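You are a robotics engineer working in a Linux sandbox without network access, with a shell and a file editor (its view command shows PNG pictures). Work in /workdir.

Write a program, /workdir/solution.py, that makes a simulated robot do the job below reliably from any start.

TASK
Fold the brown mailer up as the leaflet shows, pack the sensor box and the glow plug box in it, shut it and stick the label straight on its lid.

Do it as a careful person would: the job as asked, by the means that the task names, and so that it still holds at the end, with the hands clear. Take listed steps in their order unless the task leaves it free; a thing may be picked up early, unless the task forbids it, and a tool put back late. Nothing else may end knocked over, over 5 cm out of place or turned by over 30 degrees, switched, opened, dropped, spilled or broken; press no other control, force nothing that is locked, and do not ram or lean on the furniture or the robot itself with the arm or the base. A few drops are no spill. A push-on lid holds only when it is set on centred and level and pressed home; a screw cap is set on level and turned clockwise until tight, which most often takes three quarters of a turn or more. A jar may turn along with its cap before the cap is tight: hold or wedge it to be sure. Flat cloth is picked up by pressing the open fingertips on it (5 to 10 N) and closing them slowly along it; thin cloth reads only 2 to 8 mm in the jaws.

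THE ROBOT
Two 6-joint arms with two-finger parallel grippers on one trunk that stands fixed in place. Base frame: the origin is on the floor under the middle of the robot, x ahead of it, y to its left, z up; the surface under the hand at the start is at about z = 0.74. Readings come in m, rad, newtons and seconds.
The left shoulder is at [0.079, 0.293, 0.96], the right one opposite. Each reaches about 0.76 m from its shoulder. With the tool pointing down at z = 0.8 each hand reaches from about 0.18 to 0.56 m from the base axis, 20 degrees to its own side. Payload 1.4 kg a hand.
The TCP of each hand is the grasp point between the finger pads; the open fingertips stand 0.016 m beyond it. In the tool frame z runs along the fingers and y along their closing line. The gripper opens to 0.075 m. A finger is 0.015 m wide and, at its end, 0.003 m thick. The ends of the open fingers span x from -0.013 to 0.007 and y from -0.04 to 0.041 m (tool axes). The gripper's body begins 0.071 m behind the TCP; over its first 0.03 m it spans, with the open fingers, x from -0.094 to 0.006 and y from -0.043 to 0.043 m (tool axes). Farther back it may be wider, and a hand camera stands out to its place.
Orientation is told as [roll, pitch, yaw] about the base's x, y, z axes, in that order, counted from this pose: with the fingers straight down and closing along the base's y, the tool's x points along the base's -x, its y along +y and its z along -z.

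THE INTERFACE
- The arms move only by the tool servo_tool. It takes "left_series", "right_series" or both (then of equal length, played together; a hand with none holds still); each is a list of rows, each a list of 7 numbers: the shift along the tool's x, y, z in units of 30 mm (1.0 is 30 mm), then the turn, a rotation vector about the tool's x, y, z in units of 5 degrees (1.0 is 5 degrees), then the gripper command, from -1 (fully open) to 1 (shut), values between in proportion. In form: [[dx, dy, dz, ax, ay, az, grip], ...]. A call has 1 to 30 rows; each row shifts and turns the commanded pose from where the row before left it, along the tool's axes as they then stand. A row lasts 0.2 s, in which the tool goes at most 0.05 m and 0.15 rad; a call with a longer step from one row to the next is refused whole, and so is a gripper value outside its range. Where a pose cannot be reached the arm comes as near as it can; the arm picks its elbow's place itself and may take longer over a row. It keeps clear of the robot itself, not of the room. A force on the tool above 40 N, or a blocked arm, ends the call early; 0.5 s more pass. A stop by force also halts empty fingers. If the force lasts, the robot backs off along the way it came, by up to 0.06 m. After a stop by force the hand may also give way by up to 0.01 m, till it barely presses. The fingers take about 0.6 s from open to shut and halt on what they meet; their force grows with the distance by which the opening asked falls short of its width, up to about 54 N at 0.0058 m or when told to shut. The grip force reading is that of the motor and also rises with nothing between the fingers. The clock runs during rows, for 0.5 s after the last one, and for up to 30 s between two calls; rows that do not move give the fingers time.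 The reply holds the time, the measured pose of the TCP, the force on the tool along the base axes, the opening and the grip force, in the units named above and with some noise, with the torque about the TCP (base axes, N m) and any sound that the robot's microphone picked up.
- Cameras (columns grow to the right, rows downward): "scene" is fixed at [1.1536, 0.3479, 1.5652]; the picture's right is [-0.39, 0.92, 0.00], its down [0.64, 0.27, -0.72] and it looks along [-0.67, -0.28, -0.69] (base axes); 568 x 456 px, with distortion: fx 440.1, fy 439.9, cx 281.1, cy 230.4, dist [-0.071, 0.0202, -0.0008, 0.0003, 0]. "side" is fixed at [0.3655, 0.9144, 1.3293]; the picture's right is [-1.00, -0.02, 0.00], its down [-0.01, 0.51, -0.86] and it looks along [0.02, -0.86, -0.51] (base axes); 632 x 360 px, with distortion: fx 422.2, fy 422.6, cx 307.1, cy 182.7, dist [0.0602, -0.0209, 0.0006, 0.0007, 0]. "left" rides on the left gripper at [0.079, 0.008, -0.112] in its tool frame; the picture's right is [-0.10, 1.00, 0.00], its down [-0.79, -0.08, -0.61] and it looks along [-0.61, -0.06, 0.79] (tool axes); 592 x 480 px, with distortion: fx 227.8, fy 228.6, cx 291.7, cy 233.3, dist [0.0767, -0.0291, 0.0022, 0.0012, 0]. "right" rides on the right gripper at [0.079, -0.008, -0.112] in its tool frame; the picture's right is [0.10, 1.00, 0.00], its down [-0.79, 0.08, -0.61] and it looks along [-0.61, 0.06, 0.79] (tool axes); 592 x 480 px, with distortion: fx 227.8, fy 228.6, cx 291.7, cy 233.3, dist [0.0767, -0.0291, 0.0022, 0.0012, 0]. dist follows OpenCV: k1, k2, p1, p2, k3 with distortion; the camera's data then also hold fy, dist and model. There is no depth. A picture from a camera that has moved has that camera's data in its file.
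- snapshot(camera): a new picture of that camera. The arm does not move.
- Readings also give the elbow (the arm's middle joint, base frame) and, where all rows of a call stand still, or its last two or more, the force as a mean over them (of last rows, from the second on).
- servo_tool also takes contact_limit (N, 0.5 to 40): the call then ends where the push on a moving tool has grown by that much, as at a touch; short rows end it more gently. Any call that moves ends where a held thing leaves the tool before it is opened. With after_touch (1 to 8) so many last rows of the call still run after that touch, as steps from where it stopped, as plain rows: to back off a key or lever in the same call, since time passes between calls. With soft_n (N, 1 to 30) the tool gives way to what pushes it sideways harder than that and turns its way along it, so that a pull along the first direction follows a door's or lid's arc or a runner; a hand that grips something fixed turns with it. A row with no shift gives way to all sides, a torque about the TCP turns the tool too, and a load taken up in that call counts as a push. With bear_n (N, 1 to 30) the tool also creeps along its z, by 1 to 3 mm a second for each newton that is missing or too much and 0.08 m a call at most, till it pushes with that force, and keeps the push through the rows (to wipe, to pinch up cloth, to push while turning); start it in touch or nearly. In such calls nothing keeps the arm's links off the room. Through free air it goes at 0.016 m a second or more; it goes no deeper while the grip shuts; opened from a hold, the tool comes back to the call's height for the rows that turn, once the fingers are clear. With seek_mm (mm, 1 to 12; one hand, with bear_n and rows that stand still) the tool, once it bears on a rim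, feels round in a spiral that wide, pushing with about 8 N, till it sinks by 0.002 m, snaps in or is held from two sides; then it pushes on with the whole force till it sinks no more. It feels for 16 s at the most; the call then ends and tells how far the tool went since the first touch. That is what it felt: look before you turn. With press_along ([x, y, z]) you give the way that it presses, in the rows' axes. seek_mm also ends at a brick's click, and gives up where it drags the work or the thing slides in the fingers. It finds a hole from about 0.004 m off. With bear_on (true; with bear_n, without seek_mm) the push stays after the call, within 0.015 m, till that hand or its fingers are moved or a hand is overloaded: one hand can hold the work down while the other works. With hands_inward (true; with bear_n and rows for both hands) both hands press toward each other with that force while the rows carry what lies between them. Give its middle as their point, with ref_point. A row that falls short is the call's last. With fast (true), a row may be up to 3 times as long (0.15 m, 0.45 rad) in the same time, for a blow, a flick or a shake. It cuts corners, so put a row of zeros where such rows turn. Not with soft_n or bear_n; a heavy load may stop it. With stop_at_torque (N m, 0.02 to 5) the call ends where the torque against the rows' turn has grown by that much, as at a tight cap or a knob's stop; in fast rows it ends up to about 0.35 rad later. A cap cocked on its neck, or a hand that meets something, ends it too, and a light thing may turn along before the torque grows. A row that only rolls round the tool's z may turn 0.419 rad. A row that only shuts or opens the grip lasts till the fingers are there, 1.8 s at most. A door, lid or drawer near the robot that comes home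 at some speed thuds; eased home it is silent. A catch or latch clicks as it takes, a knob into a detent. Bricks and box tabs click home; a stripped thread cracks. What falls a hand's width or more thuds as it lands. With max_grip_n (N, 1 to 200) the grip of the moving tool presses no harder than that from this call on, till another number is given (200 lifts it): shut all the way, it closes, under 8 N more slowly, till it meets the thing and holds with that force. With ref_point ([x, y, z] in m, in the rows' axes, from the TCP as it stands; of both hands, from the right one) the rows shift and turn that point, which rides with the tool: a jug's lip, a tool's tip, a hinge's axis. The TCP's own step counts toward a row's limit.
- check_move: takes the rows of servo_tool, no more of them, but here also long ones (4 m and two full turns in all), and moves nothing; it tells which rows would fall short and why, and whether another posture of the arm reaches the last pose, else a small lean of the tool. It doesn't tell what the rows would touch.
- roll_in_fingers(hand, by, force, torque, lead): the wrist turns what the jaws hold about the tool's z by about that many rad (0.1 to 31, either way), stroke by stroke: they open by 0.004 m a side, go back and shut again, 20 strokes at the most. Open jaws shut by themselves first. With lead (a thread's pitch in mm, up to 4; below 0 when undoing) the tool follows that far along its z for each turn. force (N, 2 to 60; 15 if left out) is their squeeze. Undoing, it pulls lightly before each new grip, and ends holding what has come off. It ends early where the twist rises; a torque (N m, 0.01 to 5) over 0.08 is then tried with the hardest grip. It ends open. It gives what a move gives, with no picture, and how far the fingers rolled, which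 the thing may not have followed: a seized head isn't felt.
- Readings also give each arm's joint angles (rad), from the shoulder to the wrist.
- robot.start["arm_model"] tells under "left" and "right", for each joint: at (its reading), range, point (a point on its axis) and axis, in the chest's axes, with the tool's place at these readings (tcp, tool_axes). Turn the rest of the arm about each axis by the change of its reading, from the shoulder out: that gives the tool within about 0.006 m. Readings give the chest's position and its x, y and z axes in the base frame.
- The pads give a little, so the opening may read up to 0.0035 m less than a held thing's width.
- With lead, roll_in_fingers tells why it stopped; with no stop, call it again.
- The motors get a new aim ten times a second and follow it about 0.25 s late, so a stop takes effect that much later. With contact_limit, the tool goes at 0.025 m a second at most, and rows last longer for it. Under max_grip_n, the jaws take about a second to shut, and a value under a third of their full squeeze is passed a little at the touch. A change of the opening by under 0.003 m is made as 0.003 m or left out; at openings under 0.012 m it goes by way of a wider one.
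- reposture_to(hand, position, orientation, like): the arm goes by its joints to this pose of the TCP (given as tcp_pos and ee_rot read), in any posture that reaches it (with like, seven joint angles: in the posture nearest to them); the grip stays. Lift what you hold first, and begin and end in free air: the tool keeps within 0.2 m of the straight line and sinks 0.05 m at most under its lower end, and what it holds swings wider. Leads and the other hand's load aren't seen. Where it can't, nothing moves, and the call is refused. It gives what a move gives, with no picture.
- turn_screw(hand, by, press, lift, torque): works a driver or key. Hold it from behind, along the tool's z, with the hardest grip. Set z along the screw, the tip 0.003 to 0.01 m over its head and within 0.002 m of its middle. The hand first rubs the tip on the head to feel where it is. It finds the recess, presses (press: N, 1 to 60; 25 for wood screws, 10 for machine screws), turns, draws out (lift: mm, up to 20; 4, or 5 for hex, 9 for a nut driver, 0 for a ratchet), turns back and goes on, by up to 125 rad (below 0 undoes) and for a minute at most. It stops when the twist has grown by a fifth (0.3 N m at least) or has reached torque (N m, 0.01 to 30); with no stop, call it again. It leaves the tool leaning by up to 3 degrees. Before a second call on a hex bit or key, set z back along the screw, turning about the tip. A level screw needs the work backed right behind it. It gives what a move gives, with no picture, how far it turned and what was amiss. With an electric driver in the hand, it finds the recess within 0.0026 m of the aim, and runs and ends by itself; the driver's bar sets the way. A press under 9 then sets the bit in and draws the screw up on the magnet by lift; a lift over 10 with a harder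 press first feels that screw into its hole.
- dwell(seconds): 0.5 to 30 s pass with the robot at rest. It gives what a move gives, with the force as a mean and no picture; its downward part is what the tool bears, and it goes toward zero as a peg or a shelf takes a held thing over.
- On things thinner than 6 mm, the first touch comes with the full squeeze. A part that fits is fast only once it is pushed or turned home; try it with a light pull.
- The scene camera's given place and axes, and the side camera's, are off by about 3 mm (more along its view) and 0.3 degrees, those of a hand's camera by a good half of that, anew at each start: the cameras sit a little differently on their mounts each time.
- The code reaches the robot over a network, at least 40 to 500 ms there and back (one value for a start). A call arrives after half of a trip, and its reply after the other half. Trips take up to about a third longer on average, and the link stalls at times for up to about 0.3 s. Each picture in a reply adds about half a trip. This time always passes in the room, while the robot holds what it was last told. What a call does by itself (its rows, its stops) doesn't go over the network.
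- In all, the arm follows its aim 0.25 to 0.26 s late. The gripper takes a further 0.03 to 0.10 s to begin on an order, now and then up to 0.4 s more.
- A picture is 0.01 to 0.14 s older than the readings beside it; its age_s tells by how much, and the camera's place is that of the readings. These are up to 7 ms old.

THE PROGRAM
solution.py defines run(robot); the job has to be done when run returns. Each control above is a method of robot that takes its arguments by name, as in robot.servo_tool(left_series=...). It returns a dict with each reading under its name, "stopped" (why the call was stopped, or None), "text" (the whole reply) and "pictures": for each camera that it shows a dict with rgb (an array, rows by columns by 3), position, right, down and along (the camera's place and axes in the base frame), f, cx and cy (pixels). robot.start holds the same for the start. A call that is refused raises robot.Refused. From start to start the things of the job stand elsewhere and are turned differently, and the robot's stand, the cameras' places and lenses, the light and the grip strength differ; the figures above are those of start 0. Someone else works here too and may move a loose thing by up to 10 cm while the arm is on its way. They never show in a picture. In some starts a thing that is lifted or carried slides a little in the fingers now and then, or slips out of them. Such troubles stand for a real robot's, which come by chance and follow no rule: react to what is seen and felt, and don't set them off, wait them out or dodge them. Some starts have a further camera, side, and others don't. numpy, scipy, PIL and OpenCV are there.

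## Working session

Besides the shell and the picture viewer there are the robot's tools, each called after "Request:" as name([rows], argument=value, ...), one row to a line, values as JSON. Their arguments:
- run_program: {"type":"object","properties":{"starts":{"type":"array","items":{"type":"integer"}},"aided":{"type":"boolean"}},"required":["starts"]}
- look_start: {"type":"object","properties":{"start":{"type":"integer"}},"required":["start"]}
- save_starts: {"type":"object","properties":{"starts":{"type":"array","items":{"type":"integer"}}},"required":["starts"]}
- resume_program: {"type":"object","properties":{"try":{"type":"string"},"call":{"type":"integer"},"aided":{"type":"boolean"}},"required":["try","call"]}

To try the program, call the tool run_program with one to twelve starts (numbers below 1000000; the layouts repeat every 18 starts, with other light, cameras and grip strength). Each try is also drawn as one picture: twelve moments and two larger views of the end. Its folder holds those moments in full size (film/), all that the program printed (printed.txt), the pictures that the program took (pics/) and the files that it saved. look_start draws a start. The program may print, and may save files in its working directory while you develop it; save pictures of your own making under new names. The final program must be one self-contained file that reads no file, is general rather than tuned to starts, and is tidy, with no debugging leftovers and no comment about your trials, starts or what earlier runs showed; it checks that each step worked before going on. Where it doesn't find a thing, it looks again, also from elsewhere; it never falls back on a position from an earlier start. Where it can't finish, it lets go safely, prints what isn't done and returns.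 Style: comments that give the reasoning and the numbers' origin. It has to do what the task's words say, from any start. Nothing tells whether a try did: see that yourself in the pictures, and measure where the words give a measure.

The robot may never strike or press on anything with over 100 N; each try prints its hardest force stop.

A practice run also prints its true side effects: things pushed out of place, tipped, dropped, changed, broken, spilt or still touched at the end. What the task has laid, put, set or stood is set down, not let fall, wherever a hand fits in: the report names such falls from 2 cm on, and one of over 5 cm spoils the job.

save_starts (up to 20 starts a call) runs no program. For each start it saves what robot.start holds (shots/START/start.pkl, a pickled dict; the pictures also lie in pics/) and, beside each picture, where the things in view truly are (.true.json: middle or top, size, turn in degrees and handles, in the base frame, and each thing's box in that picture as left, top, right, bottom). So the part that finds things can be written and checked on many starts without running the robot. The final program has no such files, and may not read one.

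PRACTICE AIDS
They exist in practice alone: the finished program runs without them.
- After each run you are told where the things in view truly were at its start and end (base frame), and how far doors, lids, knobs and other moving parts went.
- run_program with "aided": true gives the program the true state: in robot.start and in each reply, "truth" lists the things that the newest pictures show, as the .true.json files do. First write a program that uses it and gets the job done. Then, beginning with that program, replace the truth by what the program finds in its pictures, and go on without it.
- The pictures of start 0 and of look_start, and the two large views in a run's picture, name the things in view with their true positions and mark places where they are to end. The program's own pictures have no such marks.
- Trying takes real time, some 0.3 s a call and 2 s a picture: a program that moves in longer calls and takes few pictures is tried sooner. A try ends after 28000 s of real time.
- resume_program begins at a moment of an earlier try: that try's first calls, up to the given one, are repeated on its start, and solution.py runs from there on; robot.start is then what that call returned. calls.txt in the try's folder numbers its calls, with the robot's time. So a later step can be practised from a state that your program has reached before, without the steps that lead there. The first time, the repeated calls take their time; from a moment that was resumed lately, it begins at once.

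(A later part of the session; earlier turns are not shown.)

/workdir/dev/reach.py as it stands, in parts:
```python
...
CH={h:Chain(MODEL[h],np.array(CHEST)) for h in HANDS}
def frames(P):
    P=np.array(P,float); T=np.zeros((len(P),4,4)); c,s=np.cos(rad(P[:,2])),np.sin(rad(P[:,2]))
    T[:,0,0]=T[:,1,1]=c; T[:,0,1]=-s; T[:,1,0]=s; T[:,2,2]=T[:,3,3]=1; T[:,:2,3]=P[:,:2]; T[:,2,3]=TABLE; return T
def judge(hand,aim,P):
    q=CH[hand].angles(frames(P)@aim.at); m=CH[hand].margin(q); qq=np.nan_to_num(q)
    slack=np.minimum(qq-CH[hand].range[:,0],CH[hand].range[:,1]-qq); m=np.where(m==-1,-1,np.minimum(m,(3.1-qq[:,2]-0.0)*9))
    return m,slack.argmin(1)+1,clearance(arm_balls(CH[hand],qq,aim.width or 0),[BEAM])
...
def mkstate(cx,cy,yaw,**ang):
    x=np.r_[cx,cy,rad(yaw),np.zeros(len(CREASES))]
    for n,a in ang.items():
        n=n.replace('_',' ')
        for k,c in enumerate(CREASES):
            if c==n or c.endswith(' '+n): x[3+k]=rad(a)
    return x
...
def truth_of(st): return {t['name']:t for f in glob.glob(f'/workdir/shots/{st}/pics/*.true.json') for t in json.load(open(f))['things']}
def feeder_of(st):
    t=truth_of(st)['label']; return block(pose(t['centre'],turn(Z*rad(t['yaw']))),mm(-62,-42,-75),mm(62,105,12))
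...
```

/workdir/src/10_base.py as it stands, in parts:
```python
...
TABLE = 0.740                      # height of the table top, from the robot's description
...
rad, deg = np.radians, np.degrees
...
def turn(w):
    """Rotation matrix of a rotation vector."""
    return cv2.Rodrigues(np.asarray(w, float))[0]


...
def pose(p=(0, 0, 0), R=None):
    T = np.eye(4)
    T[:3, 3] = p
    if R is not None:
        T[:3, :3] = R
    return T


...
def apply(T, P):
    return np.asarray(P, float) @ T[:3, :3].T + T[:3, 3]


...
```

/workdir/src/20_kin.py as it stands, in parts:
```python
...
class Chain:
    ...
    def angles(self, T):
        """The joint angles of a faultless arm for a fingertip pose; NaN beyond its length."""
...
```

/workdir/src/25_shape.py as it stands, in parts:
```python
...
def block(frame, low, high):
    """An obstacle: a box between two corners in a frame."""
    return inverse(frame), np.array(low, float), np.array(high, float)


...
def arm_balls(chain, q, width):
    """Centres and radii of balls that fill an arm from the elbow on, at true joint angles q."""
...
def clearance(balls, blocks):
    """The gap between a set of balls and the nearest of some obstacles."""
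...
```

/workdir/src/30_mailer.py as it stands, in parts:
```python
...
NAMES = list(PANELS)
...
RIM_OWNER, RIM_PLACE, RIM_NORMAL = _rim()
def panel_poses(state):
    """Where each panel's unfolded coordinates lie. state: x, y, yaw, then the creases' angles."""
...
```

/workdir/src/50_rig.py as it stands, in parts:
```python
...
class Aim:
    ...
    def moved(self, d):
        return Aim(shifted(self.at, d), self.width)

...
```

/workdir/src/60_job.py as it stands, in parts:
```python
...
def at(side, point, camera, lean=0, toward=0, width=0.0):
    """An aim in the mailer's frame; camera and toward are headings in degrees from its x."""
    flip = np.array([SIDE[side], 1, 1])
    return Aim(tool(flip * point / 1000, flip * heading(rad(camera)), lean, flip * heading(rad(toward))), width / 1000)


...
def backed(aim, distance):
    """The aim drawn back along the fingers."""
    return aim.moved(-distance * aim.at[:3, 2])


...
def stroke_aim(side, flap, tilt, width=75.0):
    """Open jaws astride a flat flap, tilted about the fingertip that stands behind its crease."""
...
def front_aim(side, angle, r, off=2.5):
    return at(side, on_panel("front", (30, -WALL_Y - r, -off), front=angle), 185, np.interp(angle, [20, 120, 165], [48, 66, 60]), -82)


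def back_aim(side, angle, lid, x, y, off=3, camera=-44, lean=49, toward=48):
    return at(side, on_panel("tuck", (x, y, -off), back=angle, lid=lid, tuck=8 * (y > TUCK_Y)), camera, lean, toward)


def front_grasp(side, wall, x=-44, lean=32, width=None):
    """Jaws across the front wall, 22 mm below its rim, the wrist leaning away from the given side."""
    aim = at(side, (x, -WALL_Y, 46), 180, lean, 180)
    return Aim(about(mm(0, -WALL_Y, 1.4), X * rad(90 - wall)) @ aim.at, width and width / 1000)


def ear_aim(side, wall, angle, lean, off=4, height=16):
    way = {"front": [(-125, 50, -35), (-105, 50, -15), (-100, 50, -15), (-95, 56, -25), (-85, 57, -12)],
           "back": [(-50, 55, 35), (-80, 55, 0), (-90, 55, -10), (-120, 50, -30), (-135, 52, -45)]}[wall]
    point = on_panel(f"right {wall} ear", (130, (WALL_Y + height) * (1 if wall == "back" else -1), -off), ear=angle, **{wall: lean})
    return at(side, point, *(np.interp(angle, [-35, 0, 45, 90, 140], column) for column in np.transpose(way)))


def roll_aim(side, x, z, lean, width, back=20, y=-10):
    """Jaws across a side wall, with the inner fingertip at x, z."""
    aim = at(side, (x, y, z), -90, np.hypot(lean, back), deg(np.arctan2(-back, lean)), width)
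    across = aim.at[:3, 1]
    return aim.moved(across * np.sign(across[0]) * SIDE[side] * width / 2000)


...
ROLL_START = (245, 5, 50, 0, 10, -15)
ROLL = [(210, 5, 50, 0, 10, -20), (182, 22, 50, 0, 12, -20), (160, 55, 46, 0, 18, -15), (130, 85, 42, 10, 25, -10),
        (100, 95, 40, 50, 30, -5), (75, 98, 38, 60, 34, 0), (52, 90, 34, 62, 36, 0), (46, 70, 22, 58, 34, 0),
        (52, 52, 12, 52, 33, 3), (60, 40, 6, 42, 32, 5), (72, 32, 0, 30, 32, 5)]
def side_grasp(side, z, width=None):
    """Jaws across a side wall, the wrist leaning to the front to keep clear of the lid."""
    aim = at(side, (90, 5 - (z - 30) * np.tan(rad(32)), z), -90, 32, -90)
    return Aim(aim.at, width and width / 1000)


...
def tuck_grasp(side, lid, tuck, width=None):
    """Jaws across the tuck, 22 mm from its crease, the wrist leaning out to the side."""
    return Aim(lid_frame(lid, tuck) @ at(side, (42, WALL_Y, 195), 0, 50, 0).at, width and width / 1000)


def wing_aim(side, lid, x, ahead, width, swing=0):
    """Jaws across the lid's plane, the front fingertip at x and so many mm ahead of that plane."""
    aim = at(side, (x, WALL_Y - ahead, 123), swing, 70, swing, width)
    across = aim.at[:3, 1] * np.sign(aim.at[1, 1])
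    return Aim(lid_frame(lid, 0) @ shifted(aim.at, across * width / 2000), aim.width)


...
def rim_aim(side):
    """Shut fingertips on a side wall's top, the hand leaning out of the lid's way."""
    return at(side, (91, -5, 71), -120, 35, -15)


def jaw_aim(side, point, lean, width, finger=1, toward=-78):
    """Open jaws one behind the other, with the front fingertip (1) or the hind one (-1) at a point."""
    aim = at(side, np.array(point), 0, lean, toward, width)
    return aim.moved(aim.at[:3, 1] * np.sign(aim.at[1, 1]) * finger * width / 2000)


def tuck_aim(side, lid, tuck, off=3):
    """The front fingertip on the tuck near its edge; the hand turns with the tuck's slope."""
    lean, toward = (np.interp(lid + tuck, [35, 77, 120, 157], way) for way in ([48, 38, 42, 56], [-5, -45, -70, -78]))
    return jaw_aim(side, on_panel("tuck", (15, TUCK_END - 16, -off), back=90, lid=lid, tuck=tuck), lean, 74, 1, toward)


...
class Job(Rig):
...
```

View /workdir/tmp/a.png

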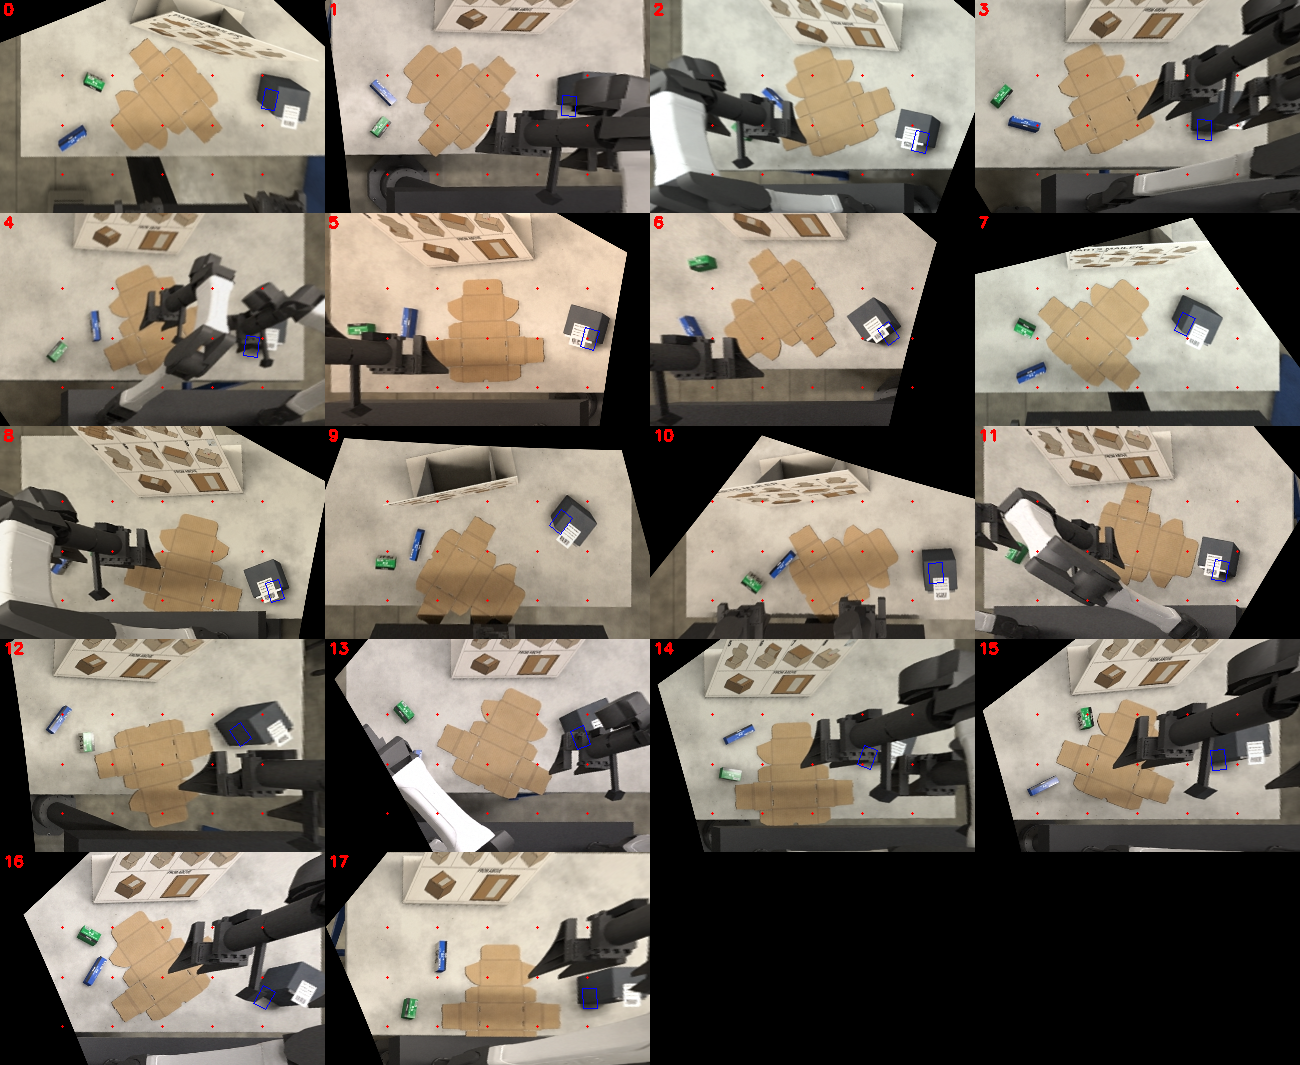

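```bash
cd /workdir && cat > tmp/s8.py <<'E'
import sys; sys.path.insert(0,'/workdir/dev')
from reach import *
BACK=[(0,0,80,290,3),(0,0,65,274,3),(10,8,66,262),(18,12,68,212),(45,17,68,203),(70,12,64,152,3,-70,52,65),(90,3,60,126,3,-75,46,68),(115,0,50,112,3,-70,38,70),(158,0,45,105,3,-60,30,70)]
def ear(side,wall):
    first=ear_aim(side,wall,-13,85,18,26); return [(side,a) for a in (backed(first,0.04),first,ear_aim(side,wall,146,88),backed(ear_aim(side,wall,68,88),0.04))]
def roll(side): return [(side,a) for a in [roll_aim(side,*ROLL_START)]+[roll_aim(side,*p) for p in ROLL[::2]]+[backed(side_grasp(side,18),0.085)]]
HL=[('right',front_grasp('left',89)),('right',backed(front_grasp('left',89),0.05))]; HR=[('left',side_grasp('left',42)),('left',backed(side_grasp('left',42),0.06))]
up=dict(front=88,back=85,lid=-14,tuck=19); lf=dict(up,left_outer=90,left_top=90,left_inner=90); bx=dict(up,outer=90,top=90,inner=90,ear=90)
ST=[('strokes',{},[('left',stroke_aim('left',f,t)[0]) for f in('front','tuck') for t in(0,40)]),
('back',{},[('right',at('left',*Job.BACK_HOLDER))]+[('left',back_aim('left',*p)) for p in BACK]),
('front',dict(back=85),[('left',at('right',(0,22,2.8),180,8,-175))]+[('right',front_aim('right',*p)) for p in((0,80),(45,52),(90,50),(120,48),(156,46))]),
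('innerR',up,[('right',stroke_aim('right','inner',t)[0]) for t in(0,40)]),('innerL',up,[('left',stroke_aim('left','inner',t)[0]) for t in(0,40)]),
('Lears',up,HL+ear('left','front')+ear('left','back')),('Lroll',up,HL+roll('left')),
('Rears',lf,HR+ear('right','front')+ear('right','back')),('Rroll',lf,HR+roll('right')),
('Rwing',bx,[('left',front_grasp('right',89))]+[('right',a) for a in(backed(tuck_grasp('right',-14,20,36),0.075),tuck_grasp('right',-28,108),backed(wing_aim('right',-12,128,-20,56,-13),0.035),wing_aim('right',-12,46,32,42,-13))]),
('Lwing',bx,HL+[('left',a) for a in(backed(wing_aim('left',-12,128,-20,56,-13),0.035),wing_aim('left',-12,46,32,42,-13))]),
('shut',bx,[('left',rim_aim('left'))]+[('right',a) for a in(tuck_aim('right',-12,48,16).moved(0.02*Z),tuck_aim('right',25,58),tuck_aim('right',40,80),tuck_aim('right',39,116),jaw_aim('right',(15,-42,83),56,26),jaw_aim('right',(15,-32,72),12,44,-1))])]
P=np.stack(np.meshgrid(np.arange(0.35,0.53,0.01),np.arange(-0.16,0.31,0.02),np.arange(-130,10,5.)),-1).reshape(-1,3); FR=frames(P); PRE=[]
for name,ang,needs in ST:
    sc=np.ones(len(P)); B=[]
    for h,a in needs:
        k=np.flatnonzero(sc>0.2); m,j,c=judge(h,a,P[k]); sc[k]=np.min([sc[k],m/0.35,c/0.03],0)
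    k=np.flatnonzero(sc>0.2); poses=panel_poses(mkstate(0,0,0,**ang)); rim=np.array([apply(poses[NAMES[i]],p) for i,p in zip(RIM_OWNER[::4],RIM_PLACE[::4])])-TABLE*Z
    B=[arm_balls(CH[h],CH[h].angles(FR[k]@a.at),a.width or 0) for h,a in needs]+[(rim@FR[k,:3,:3].transpose(0,2,1)+FR[k,None,:3,3],np.zeros(len(rim)))]
    PRE.append((k,sc[k],(np.concatenate([b[0] for b in B],1),np.concatenate([b[1] for b in B]))))
print('   '+''.join('%-15s'%s[0] for s in ST))
for st in range(18):
    T=truth_of(st); t=T.get('mailer leaflet'); things=[feeder_of(st)]
    if t: h=np.array(t['size'])/2; things.append(block(pose(t['centre'],turn(Z*rad(t['yaw']))),-h,h))
    now=np.array([0.41,0.06,-24]); row='%2d '%st
    for k,sc,B in PRE:
        sc=np.minimum(sc,clearance(B,things)/0.025); i=np.argmax(sc-0.8*np.linalg.norm((P[k]-now)*[1,1,0.002],axis=1)); now=P[k[i]]; row+='%2.0f,%3.0f,%4.0f %s '%(now[0]*100,now[1]*100,now[2],'  ' if sc[i]>0.95 else '.%d'%(sc[i]*10) if sc[i]>0 else 'XX')
    print(row, t and (t['centre'][:2],t['yaw']) if 0 else '')
print([(st,t['centre'][:2],t['yaw']) for st in range(18) for t in [truth_of(st).get('mailer leaflet')] if t],t)
E
python3 tmp/s8.py
```

```text
   strokes        back           front          innerR         innerL         Lears          Lroll          Rears          Rroll          Rwing          Lwing          shut           
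 0 41,  6, -25    41,  6, -25    41,  6, -25    40,  6, -25    44,  6, -55    48,  2, -75    48,  2, -75    46,  2,-100    45,  2,-100    47,  4, -90    47,  4, -90    47,  4,-100     
 1 41,  6, -25    41,  6, -25    41,  6, -25    40,  6, -25    44,  6, -55    48,  2, -75    48,  2, -75    48,  8,-100    46,  8,-110    48, 10, -95    48,  8, -85    46,  6,-100     
 2 41,  6, -25    41,  6, -25    41,  6, -25    40,  6, -25    44,  6, -55    48,  2, -75    48,  2, -75    46,  2,-100    46,  4, -95    47,  4, -90    47,  4, -90    47,  4,-100     
 3 41,  6, -25    41,  6, -25    42,  8, -45    42,  8, -45    44,  8, -55    51,  6, -70    51,  6, -70    48, 12,-100    49, 20, -85    47, 18, -95    47, 16, -75    43, 10, -95     
 4 41,  6, -25    41,  6, -25    41,  6, -25    40,  6, -25    44,  6, -55    48,  2, -75    48,  2, -75    47,  4,-100    49,  8,-120    49,  8,-110    49,  8, -85    46,  6,-100     
 5 41,  6, -25    41,  6, -25    41,  6, -25    40,  6, -25    44,  6, -55    48,  2, -75    48,  2, -75    46,  2,-100    45,  4,-110    47,  6, -95    47,  6, -85    46,  6,-100     
 6 41,  6, -25    41,  6, -25    40,  6, -30    40,  6, -30    44,  6, -55    51,  6, -70    51,  6, -70    48, 12,-105    47, 12,-115    48, 14, -95    48, 12, -80    43, 10, -95     
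 7 41,  6, -25    39,  8, -30    39, 10, -35    37, 12, -50    40, 14, -75    49, 10, -70 .7 49, 10, -65    46, 22,-100    42, 20,-105    39, 24, -85    40, 22, -65    35, 16, -85     
 8 41,  6, -25    41,  6, -25    41,  6, -25    40,  6, -25    44,  6, -55    48,  2, -75    48,  2, -75    46,  2,-100    46,  2,-100    47,  4, -90    47,  4, -90    47,  4,-100     
 9 41,  6, -25    41,  6, -25    41,  6, -25    40,  6, -25    44,  6, -55    51,  6, -70    51,  6, -70    48,  8,-100    47,  8,-105    47,  8,-110    45,  6, -90    44,  6, -95     
10 41,  6, -25    41,  6, -25    41,  6, -25    40,  6, -25    44,  6, -55    48,  2, -75    48,  2, -75    46,  2,-100    46,  2,-100    47,  4, -90    47,  4, -90    47,  4,-100     
11 41,  6, -25    41,  6, -25    41,  6, -25    40,  6, -25    44,  6, -55    48,  2, -75    48,  2, -75    47,  4,-100    52, 10, -95    52, 10,-100    52, 10, -80    47,  6,-105     
12 41,  6, -25    41,  6, -25    41,  6, -25    40,  6, -25    44,  6, -55    51,  6, -70    51,  6, -70    48, 12,-100    47, 12,-100    47, 12,-100    46, 10, -85    44,  8, -95     
13 41,  6, -25    41,  6, -25    41,  6, -25    40,  6, -25    44,  6, -55    48,  2, -75    48,  2, -75    47,  4,-100    47,  4,-110    49,  6,-110    48,  4, -90    47,  4,-100     
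14 41,  6, -25    42,  6, -20    40, 10, -40    41, 10, -35    45, 10, -50    49,  8, -70 .9 49,  8, -70    51, 16,-105    40, 24,-100    40, 22, -90    40, 20, -70    35, 16, -85     
15 41,  6, -25    41,  6, -25    41,  6, -30    41,  6, -30    44,  6, -55    48,  2, -75    48,  2, -75    48,  8,-100    49, 10,-120    49, 12,-105    49, 12, -80    45,  8,-100     
16 41,  6, -25    41,  6, -25    41,  6, -25    40,  6, -25    44,  6, -55    48,  2, -75    48,  2, -75    46,  2,-100    47,  4, -90    47,  4, -90    47,  4, -90    47,  4,-100     
17 41,  6, -25    41,  6, -25    41,  6, -25    40,  6, -25    44,  6, -55    48,  2, -75    48,  2, -75    46,  2,-100    47,  4, -90    47,  4, -90    47,  4, -90    47,  4,-100     
[] None
```

```bash
cd /workdir && ls && wc -l src/*.py dev/*.py && cat src/10_base.py src/20_kin.py
```

```text
dev
pics
runs
shots
solution.py
src
start0
tmp
    85 src/10_base.py
   101 src/20_kin.py
    58 src/25_shape.py
    90 src/30_mailer.py
   308 src/40_vision.py
   263 src/50_rig.py
   620 src/60_job.py
    57 dev/base0.py
   189 dev/bench.py
    11 dev/build.py
    14 dev/drift.py
    13 dev/dry.py
    23 dev/e1.py
    27 dev/e2.py
    17 dev/e3.py
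    32 dev/e4.py
    26 dev/e5.py
    19 dev/e6.py
     7 dev/e7.py
     9 dev/e8.py
     9 dev/e9.py
    56 dev/fit0.py
    12 dev/gaze.py
   115 dev/harness.py
    36 dev/kin.py
    25 dev/lib.py
    10 dev/mont.py
    38 dev/off.py
    57 dev/reach.py
    12 dev/rel.py
    60 dev/search.py
    15 dev/show.py
    15 dev/vis0.py
    18 dev/x8.py
    16 dev/x9.py
     4 dev/x9a.py
     4 dev/x9b.py
  2471 total
import cv2
import numpy as np
from scipy.ndimage import map_coordinates
from scipy.spatial.transform import Rotation

HANDS = ("left", "right")
OTHER = {"left": "right", "right": "left"}
TABLE = 0.740                      # height of the table top, from the robot's description
X, Y, Z = np.eye(3)
DOWN = np.diag([-1.0, 1.0, -1.0])  # tool axes at roll = pitch = yaw = 0
rad, deg = np.radians, np.degrees


class Failed(Exception):
    """A step could not be done; the text says which."""


class Blocked(Failed):
    """No free way was found for an arm."""


# ------------------------------------------------------------------ geometry

def unit(v):
    v = np.asarray(v, float)
    return v / np.maximum(np.linalg.norm(v, axis=-1, keepdims=True), 1e-12)


def turn(w):
    """Rotation matrix of a rotation vector."""
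    return cv2.Rodrigues(np.asarray(w, float))[0]


def turn_of(R):
    """Rotation vector of a rotation matrix."""
    return Rotation.from_matrix(R).as_rotvec()


def pose(p=(0, 0, 0), R=None):
    T = np.eye(4)
    T[:3, 3] = p
    if R is not None:
        T[:3, :3] = R
    return T


def about(point, w):
    """The rigid motion that turns by the rotation vector w about a point."""
    R = turn(w)
    return pose(point - R @ point, R)


def inverse(T):
    return pose(-T[:3, :3].T @ T[:3, 3], T[:3, :3].T)


def apply(T, P):
    return np.asarray(P, float) @ T[:3, :3].T + T[:3, 3]


def shifted(T, d):
    return pose(T[:3, 3] + d, T[:3, :3])


def between(A, B, t):
    """The pose a share t of the way from A to B."""
    R = A[:3, :3] @ turn(t * turn_of(A[:3, :3].T @ B[:3, :3]))
    return pose(A[:3, 3] + t * (B[:3, 3] - A[:3, 3]), R)


def gap(A, B):
    """Distance and angle between two poses."""
    return np.linalg.norm(A[:3, 3] - B[:3, 3]), np.linalg.norm(turn_of(A[:3, :3].T @ B[:3, :3]))


def heading(a):
    return np.array([np.cos(a), np.sin(a), 0.0])


def wrap(a, period=2 * np.pi):
    return (a + period / 2) % period - period / 2


def mm(*v):
    return np.array(v, float) / 1000


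# ------------------------------------------------------------------ kinematics

JOINTS = [0, 1, 3, 4, 5, 6]        # the third of the seven listed joints is fixed
TIP = pose([0, 0, 0.016])          # fingertips in the tool frame; all hand poses below are of this point
LINK_KG = np.array([0, 1.2, 0.8, 0.4, 0.35, 0.8])   # rough masses, only to give the sag its shape

# What separates an arm's readings from where it truly is, with the spread expected of each term:
# joint zero errors, tilt and shift of the arm's foot, sag of joints 2 to 5 per N m of gravity
# load, and the seat of the hand camera (turn, shift).
ARM_SPREAD = np.r_[[0.012, 0.025, 0.03, 0.045, 0.03, 0.03], [0.02, 0.02, 0.001], [0.005] * 3,
                   [0.001, 0.003, 0.015, 0.015], [0.004] * 3, [0.0018] * 3]
NO_ERROR = np.zeros(len(ARM_SPREAD))


class Chain:
    """One arm as a chain of six turning joints, from robot.start["arm_model"].

    Joint angles and poses may come in stacks, so that many can be judged at once.
    """

    def __init__(self, model, chest):
        self.at = np.array(model["at"])[JOINTS]
        self.range = np.array(model["range"])[JOINTS]
        self.point = np.array(model["point"])[JOINTS] + chest
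        self.axis = unit(np.array(model["axis"])[JOINTS])
        self.skew = np.cross(np.eye(3), self.axis[:, None])
        axes = Rotation.from_matrix(np.array(model["tool_axes"]).T).as_matrix()
        self.tool = pose(np.array(model["tcp"]) + chest, axes) @ TIP
        self.rest_load = self.load(self.at)
        # With the upper arm upright and all else level and ahead, the links' lengths can be read off.
        T, points, _ = self.links(rad([0, 0, 90, 0, 90, 0]))
        self.mirror = np.array([1, np.sign(self.axis[0, 2]), 1])
        self.shoulder, self.upper, self.fore = points[1] - points[0], points[2] - points[1], points[3] - points[2]
        self.wrist = points[4, 0] - points[3, 0]
        self.hub = apply(inverse(T), points[3] + self.wrist * X)     # where the last two axes cross

    def links(self, q):
        """Fingertip pose, and a point and the direction of each joint's axis."""
        a = (q - self.at)[..., None, None]
        steps = np.zeros(q.shape + (4, 4))
        steps[..., :3, :3] = np.eye(3) + np.sin(a) * self.skew + (1 - np.cos(a)) * (self.skew @ self.skew)
        steps[..., :3, 3] = self.point - (steps[..., :3, :3] @ self.point[..., None])[..., 0]
        steps[..., 3, 3] = 1
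        for i in range(1, 6):
            steps[..., i, :, :] = steps[..., i - 1, :, :] @ steps[..., i, :, :]
        R = steps[..., :3, :3]
        points = (R @ self.point[..., None])[..., 0] + steps[..., :3, 3]
        return steps[..., 5, :, :] @ self.tool, points, (R @ self.axis[..., None])[..., 0]

    def load(self, q):
        """Gravity's torque on each joint."""
        T, points, axes = self.links(q)
        centres = np.vstack([points[1:], apply(T, [-0.044, 0, -0.135])])
        moment = np.cumsum((LINK_KG[:, None] * centres)[::-1], 0)[::-1]
        lever = moment - np.cumsum(LINK_KG[::-1])[::-1, None] * points
        return 9.8 * (axes[:, 1] * lever[:, 0] - axes[:, 0] * lever[:, 1])

    def offsets(self, q, error):
        sag = np.r_[0, error[12:16], 0] * (self.load(q) - self.rest_load)
        return error[:6] + sag

    def foot(self, error):
        return shifted(about(self.point[0], error[6:9]), error[9:12])

    def tip(self, q, error=None):
        """Fingertip pose at joint readings q: as read, or the true one if the errors are given."""
        if error is None:
            return self.links(q)[0]
        return self.foot(error) @ self.links(q + self.offsets(q, error))[0]

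    def jacobian(self, q):
        T, points, axes = self.links(q)
        return np.vstack([np.cross(axes, T[:3, 3] - points).T, axes.T])

    def angles(self, T):
        """The joint angles of a faultless arm for a fingertip pose; NaN beyond its length."""
        hub = (T[..., :3, :3] @ self.hub + T[..., :3, 3] - self.point[0]) * self.mirror
        x, z = T[..., :3, 0] * self.mirror, T[..., :3, 2] * self.mirror
        out = unit(hub * [1, 1, 0])
        pitch = wrap(np.arctan2(-z[..., 2], (z * out).sum(-1)) - np.pi / 2) + np.pi / 2
        r = (hub * out).sum(-1) - self.shoulder[0] - self.wrist * np.cos(pitch)
        h = hub[..., 2] - self.shoulder[2] + self.wrist * np.sin(pitch)
        a, b, c = np.linalg.norm(self.upper), np.linalg.norm(self.fore), np.hypot(r, h)
        cosine = (a * a + c * c - b * b) / (2 * a * c)
        lift = np.arctan2(r, h) - np.arccos(np.where(np.abs(cosine) < 0.995, cosine, np.nan))
        fore = np.arctan2(a * np.cos(lift) - h, r - a * np.sin(lift)) + np.arctan2(self.fore[2], self.fore[0])
        x0 = -out * np.sin(pitch)[..., None] - Z * np.cos(pitch)[..., None]
        return np.stack([np.arctan2(hub[..., 1], hub[..., 0]), lift, fore - lift + np.pi / 2, pitch - fore,
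                         np.arccos((z * np.cross(Z, out)).sum(-1)),
                         np.arctan2((np.cross(x0, x) * z).sum(-1), (x0 * x).sum(-1))], -1)

    def solve(self, T, error):
        """The joint readings at which the fingertips truly have this pose."""
        q = self.angles(inverse(self.foot(error)) @ T)
        return q - self.offsets(q - error[:6], error)

    def margin(self, q):
        """Radians left to the nearest joint end; negative for what cannot be reached."""
        return np.nan_to_num(np.minimum(q - self.range[:, 0], self.range[:, 1] - q).min(-1), nan=-1.0)
```

```bash
cd /workdir && cat src/25_shape.py src/30_mailer.py
```

```text
# ------------------------------------------------------------------ the robot's shape

def _hand_balls():
    """Balls (x, y, z, radius in mm, from the fingertips) that fill a hand with its fingers shut.

    The outline was measured in pictures that one hand took of the other.
    """
    balls = [(2, 0, -5, 5), (-1, 0, -17, 9), (-1, 0, -33, 12), (-20, 0, -33, 10), (-38, 0, -50, 11)]
    balls += [(x, y, -55, 13) for x in (-1, -20) for y in (-7, 7)]                       # fingers
    balls += [(x, y, -83, 17) for x in (-80, -55, -28, -3) for y in (-31, -10, 10, 31)]  # slide plate
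    balls += [(x, y, -66, 10) for x in (-86, -65) for y in (-14, 14)] + [(-82, 0, -110, 17)]
    balls += [(-44, 0, z, 31) for z in (-120, -145, -170)]                               # wrist
    balls += [(x, 0, -137, 7) for x in (0, 20, 40, 60)] + [(86, 0, -136, 19)]            # camera on its stalk
    return np.array(balls, float) / 1000


HAND_BALLS = _hand_balls()
FINGER_BALLS = 9


def block(frame, low, high):
    """An obstacle: a box between two corners in a frame."""
    return inverse(frame), np.array(low, float), np.array(high, float)


BEAM = block(np.eye(4), [-0.08, -0.435, 0.807], [0.163, 0.435, 0.857])     # the trunk's cross beam


def arm_balls(chain, q, width):
    """Centres and radii of balls that fill an arm from the elbow on, at true joint angles q."""
    T, points, axes = chain.links(q)
    fingers, spread = HAND_BALLS[:FINGER_BALLS], np.array([0, width / 2, 0, 0])
    hand = np.vstack([fingers + spread, fingers - spread, HAND_BALLS[FINGER_BALLS:]])
    hub = T[..., :3, :3] @ chain.hub + T[..., :3, 3]
    elbow, wrist, out = points[..., 2, :], points[..., 3, :], unit(points[..., 4, :] - hub)
    arm = [elbow + t * (wrist - elbow) for t in np.linspace(0, 1, 9)]
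    arm += [hub + out * d for d in (0, 0.03, 0.055)] + [(hub + wrist) / 2]
    centres = hand[:, :3] @ np.swapaxes(T[..., :3, :3], -1, -2) + T[..., None, :3, 3]
    return np.concatenate([centres, np.stack(arm, -2)], -2), np.r_[hand[:, 3], [0.034] * len(arm)]


def apart(a, b):
    """The gap between two sets of balls."""
    distance = np.linalg.norm(a[0][..., :, None, :] - b[0][..., None, :, :], axis=-1)
    return (distance - a[1][:, None] - b[1]).min((-1, -2))


def clearance(balls, blocks):
    """The gap between a set of balls and the nearest of some obstacles."""
    least = np.ones(balls[0].shape[:-2])
    for back, low, high in blocks:
        centres = apply(back, balls[0])
        outside = np.maximum(low - centres, centres - high)
        distance = np.linalg.norm(np.maximum(outside, 0), axis=-1) + np.minimum(outside.max(-1), 0)
        least = np.minimum(least, (distance - balls[1]).min(-1))
    return least


# ------------------------------------------------------------------ the mailer's shape
# Measured on rectified pictures of the flat blank, in mm. The mailer's frame has its origin under
# the middle of the floor panel, x along the front wall to the right and y toward the lid.

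CARD = 0.0028                      # thickness
SIDE_X, TOP_X, INNER_X, END_X = 93.4, 160.2, 167.1, 231.5   # creases and end of a side wall
EAR_X, EAR_END, WING_X = 90.0, 139.5, 82.0
WALL_Y, LID_Y, TUCK_Y, TUCK_END, FRONT_END = 54.0, 121.0, 225.2, 286.0, 120.3


def _panels():
    """name: (parent, point on the crease, crease axis, outline)."""
    def whole(half):
        return half + [(-x, y) for x, y in half[::-1]]

    corner = [(57 + 20 * np.cos(a), 265.8 + 20 * np.sin(a)) for a in rad([0, 22, 45, 68, 90])]
    ear = [(EAR_X, 58), (EAR_END, 59), (EAR_END, 102), (116, 117), (EAR_X, 118)]
    panels = {
        "floor": (None, (0, 0), X, whole([(SIDE_X, -WALL_Y), (SIDE_X, WALL_Y)])),
        "front": ("floor", (0, -WALL_Y), -X,
                  whole([(0.1, -109.5), (8, -112.5), (11, -FRONT_END), (EAR_X, -FRONT_END), (EAR_X, -WALL_Y)])),
        "back": ("floor", (0, WALL_Y), X, whole([(EAR_X, WALL_Y), (EAR_X, LID_Y)])),
        "lid": ("back", (0, LID_Y), X, whole([(WING_X, LID_Y), (WING_X, TUCK_Y)])),
        "tuck": ("lid", (0, TUCK_Y), X, whole([(77, TUCK_Y)] + corner)),
    }
    sided = {
        "front ear": ("front", EAR_X, [(x, -y) for x, y in ear]),
        "back ear": ("back", EAR_X, ear),
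        "wing": ("lid", WING_X, [(WING_X, 123.5), (95, 125.5), (105, 131), (120, 143.6), (EAR_END, 167.5),
                                 (EAR_END, 198), (WING_X, 219.3)]),
        "outer": ("floor", SIDE_X, [(SIDE_X, -55.2), (TOP_X, -55.2), (TOP_X, 55.2), (SIDE_X, 55.2)]),
        "top": ("outer", TOP_X, [(TOP_X, -51.5), (INNER_X, -51.3), (INNER_X, 51.3), (TOP_X, 51.5)]),
        "inner": ("top", INNER_X, [(INNER_X, -51.3), (END_X, -48), (END_X, 48), (INNER_X, 51.3)]),
    }
    for side, s in (("left", -1), ("right", 1)):
        for name, (parent, x, outline) in sided.items():
            parent = parent if parent in panels else f"{side} {parent}"
            panels[f"{side} {name}"] = (parent, (s * x, 0), -s * Y, [(s * a, b) for a, b in outline])
    return {name: (parent, mm(*point, CARD * 500), axis, np.array(outline) / 1000)
            for name, (parent, point, axis, outline) in panels.items()}


PANELS = _panels()
NAMES = list(PANELS)
CREASES = NAMES[1:]
SIDE = {"left": -1, "right": 1}    # sign of x in the mailer's frame


def _rim(step=0.006):
    """Points along every panel's outline: panel number, place and outward normal, all unfolded."""
    owner, place, normal = [], [], []
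    for k, name in enumerate(NAMES):
        outline = PANELS[name][3]
        way = np.sign(cv2.contourArea(outline.astype(np.float32), oriented=True))
        for a, b in zip(outline, np.roll(outline, -1, 0)):
            n = int(round(np.linalg.norm(b - a) / step))
            for t in (np.arange(n) + 0.5) / max(n, 1):
                owner.append(k)
                place.append([*(a + t * (b - a)), CARD / 2])
                normal.append(way * unit([b[1] - a[1], a[0] - b[0], 0]))
    return np.array(owner), np.array(place), np.array(normal)


RIM_OWNER, RIM_PLACE, RIM_NORMAL = _rim()


def panel_poses(state):
    """Where each panel's unfolded coordinates lie. state: x, y, yaw, then the creases' angles."""
    poses = {"floor": pose([state[0], state[1], TABLE], turn(Z * state[2]))}
    for name, angle in zip(CREASES, state[3:]):
        parent, point, axis, _ = PANELS[name]
        poses[name] = poses[parent] @ about(point, axis * angle)
    return poses


def panel_blocks(state, names=NAMES):
    poses = panel_poses(state)
    return [block(poses[name], [*PANELS[name][3].min(0), 0], [*PANELS[name][3].max(0), CARD]) for name in names]


def fine_outline(name, step=0.02):
    """A panel's outline with enough points to bend with a lens's distortion."""
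    outline = PANELS[name][3]
    return np.vstack([np.linspace(a, b, int(np.linalg.norm(b - a) / step) + 1, endpoint=False)
                      for a, b in zip(outline, np.roll(outline, -1, 0))])


OUTLINES = {name: fine_outline(name) for name in NAMES}
```

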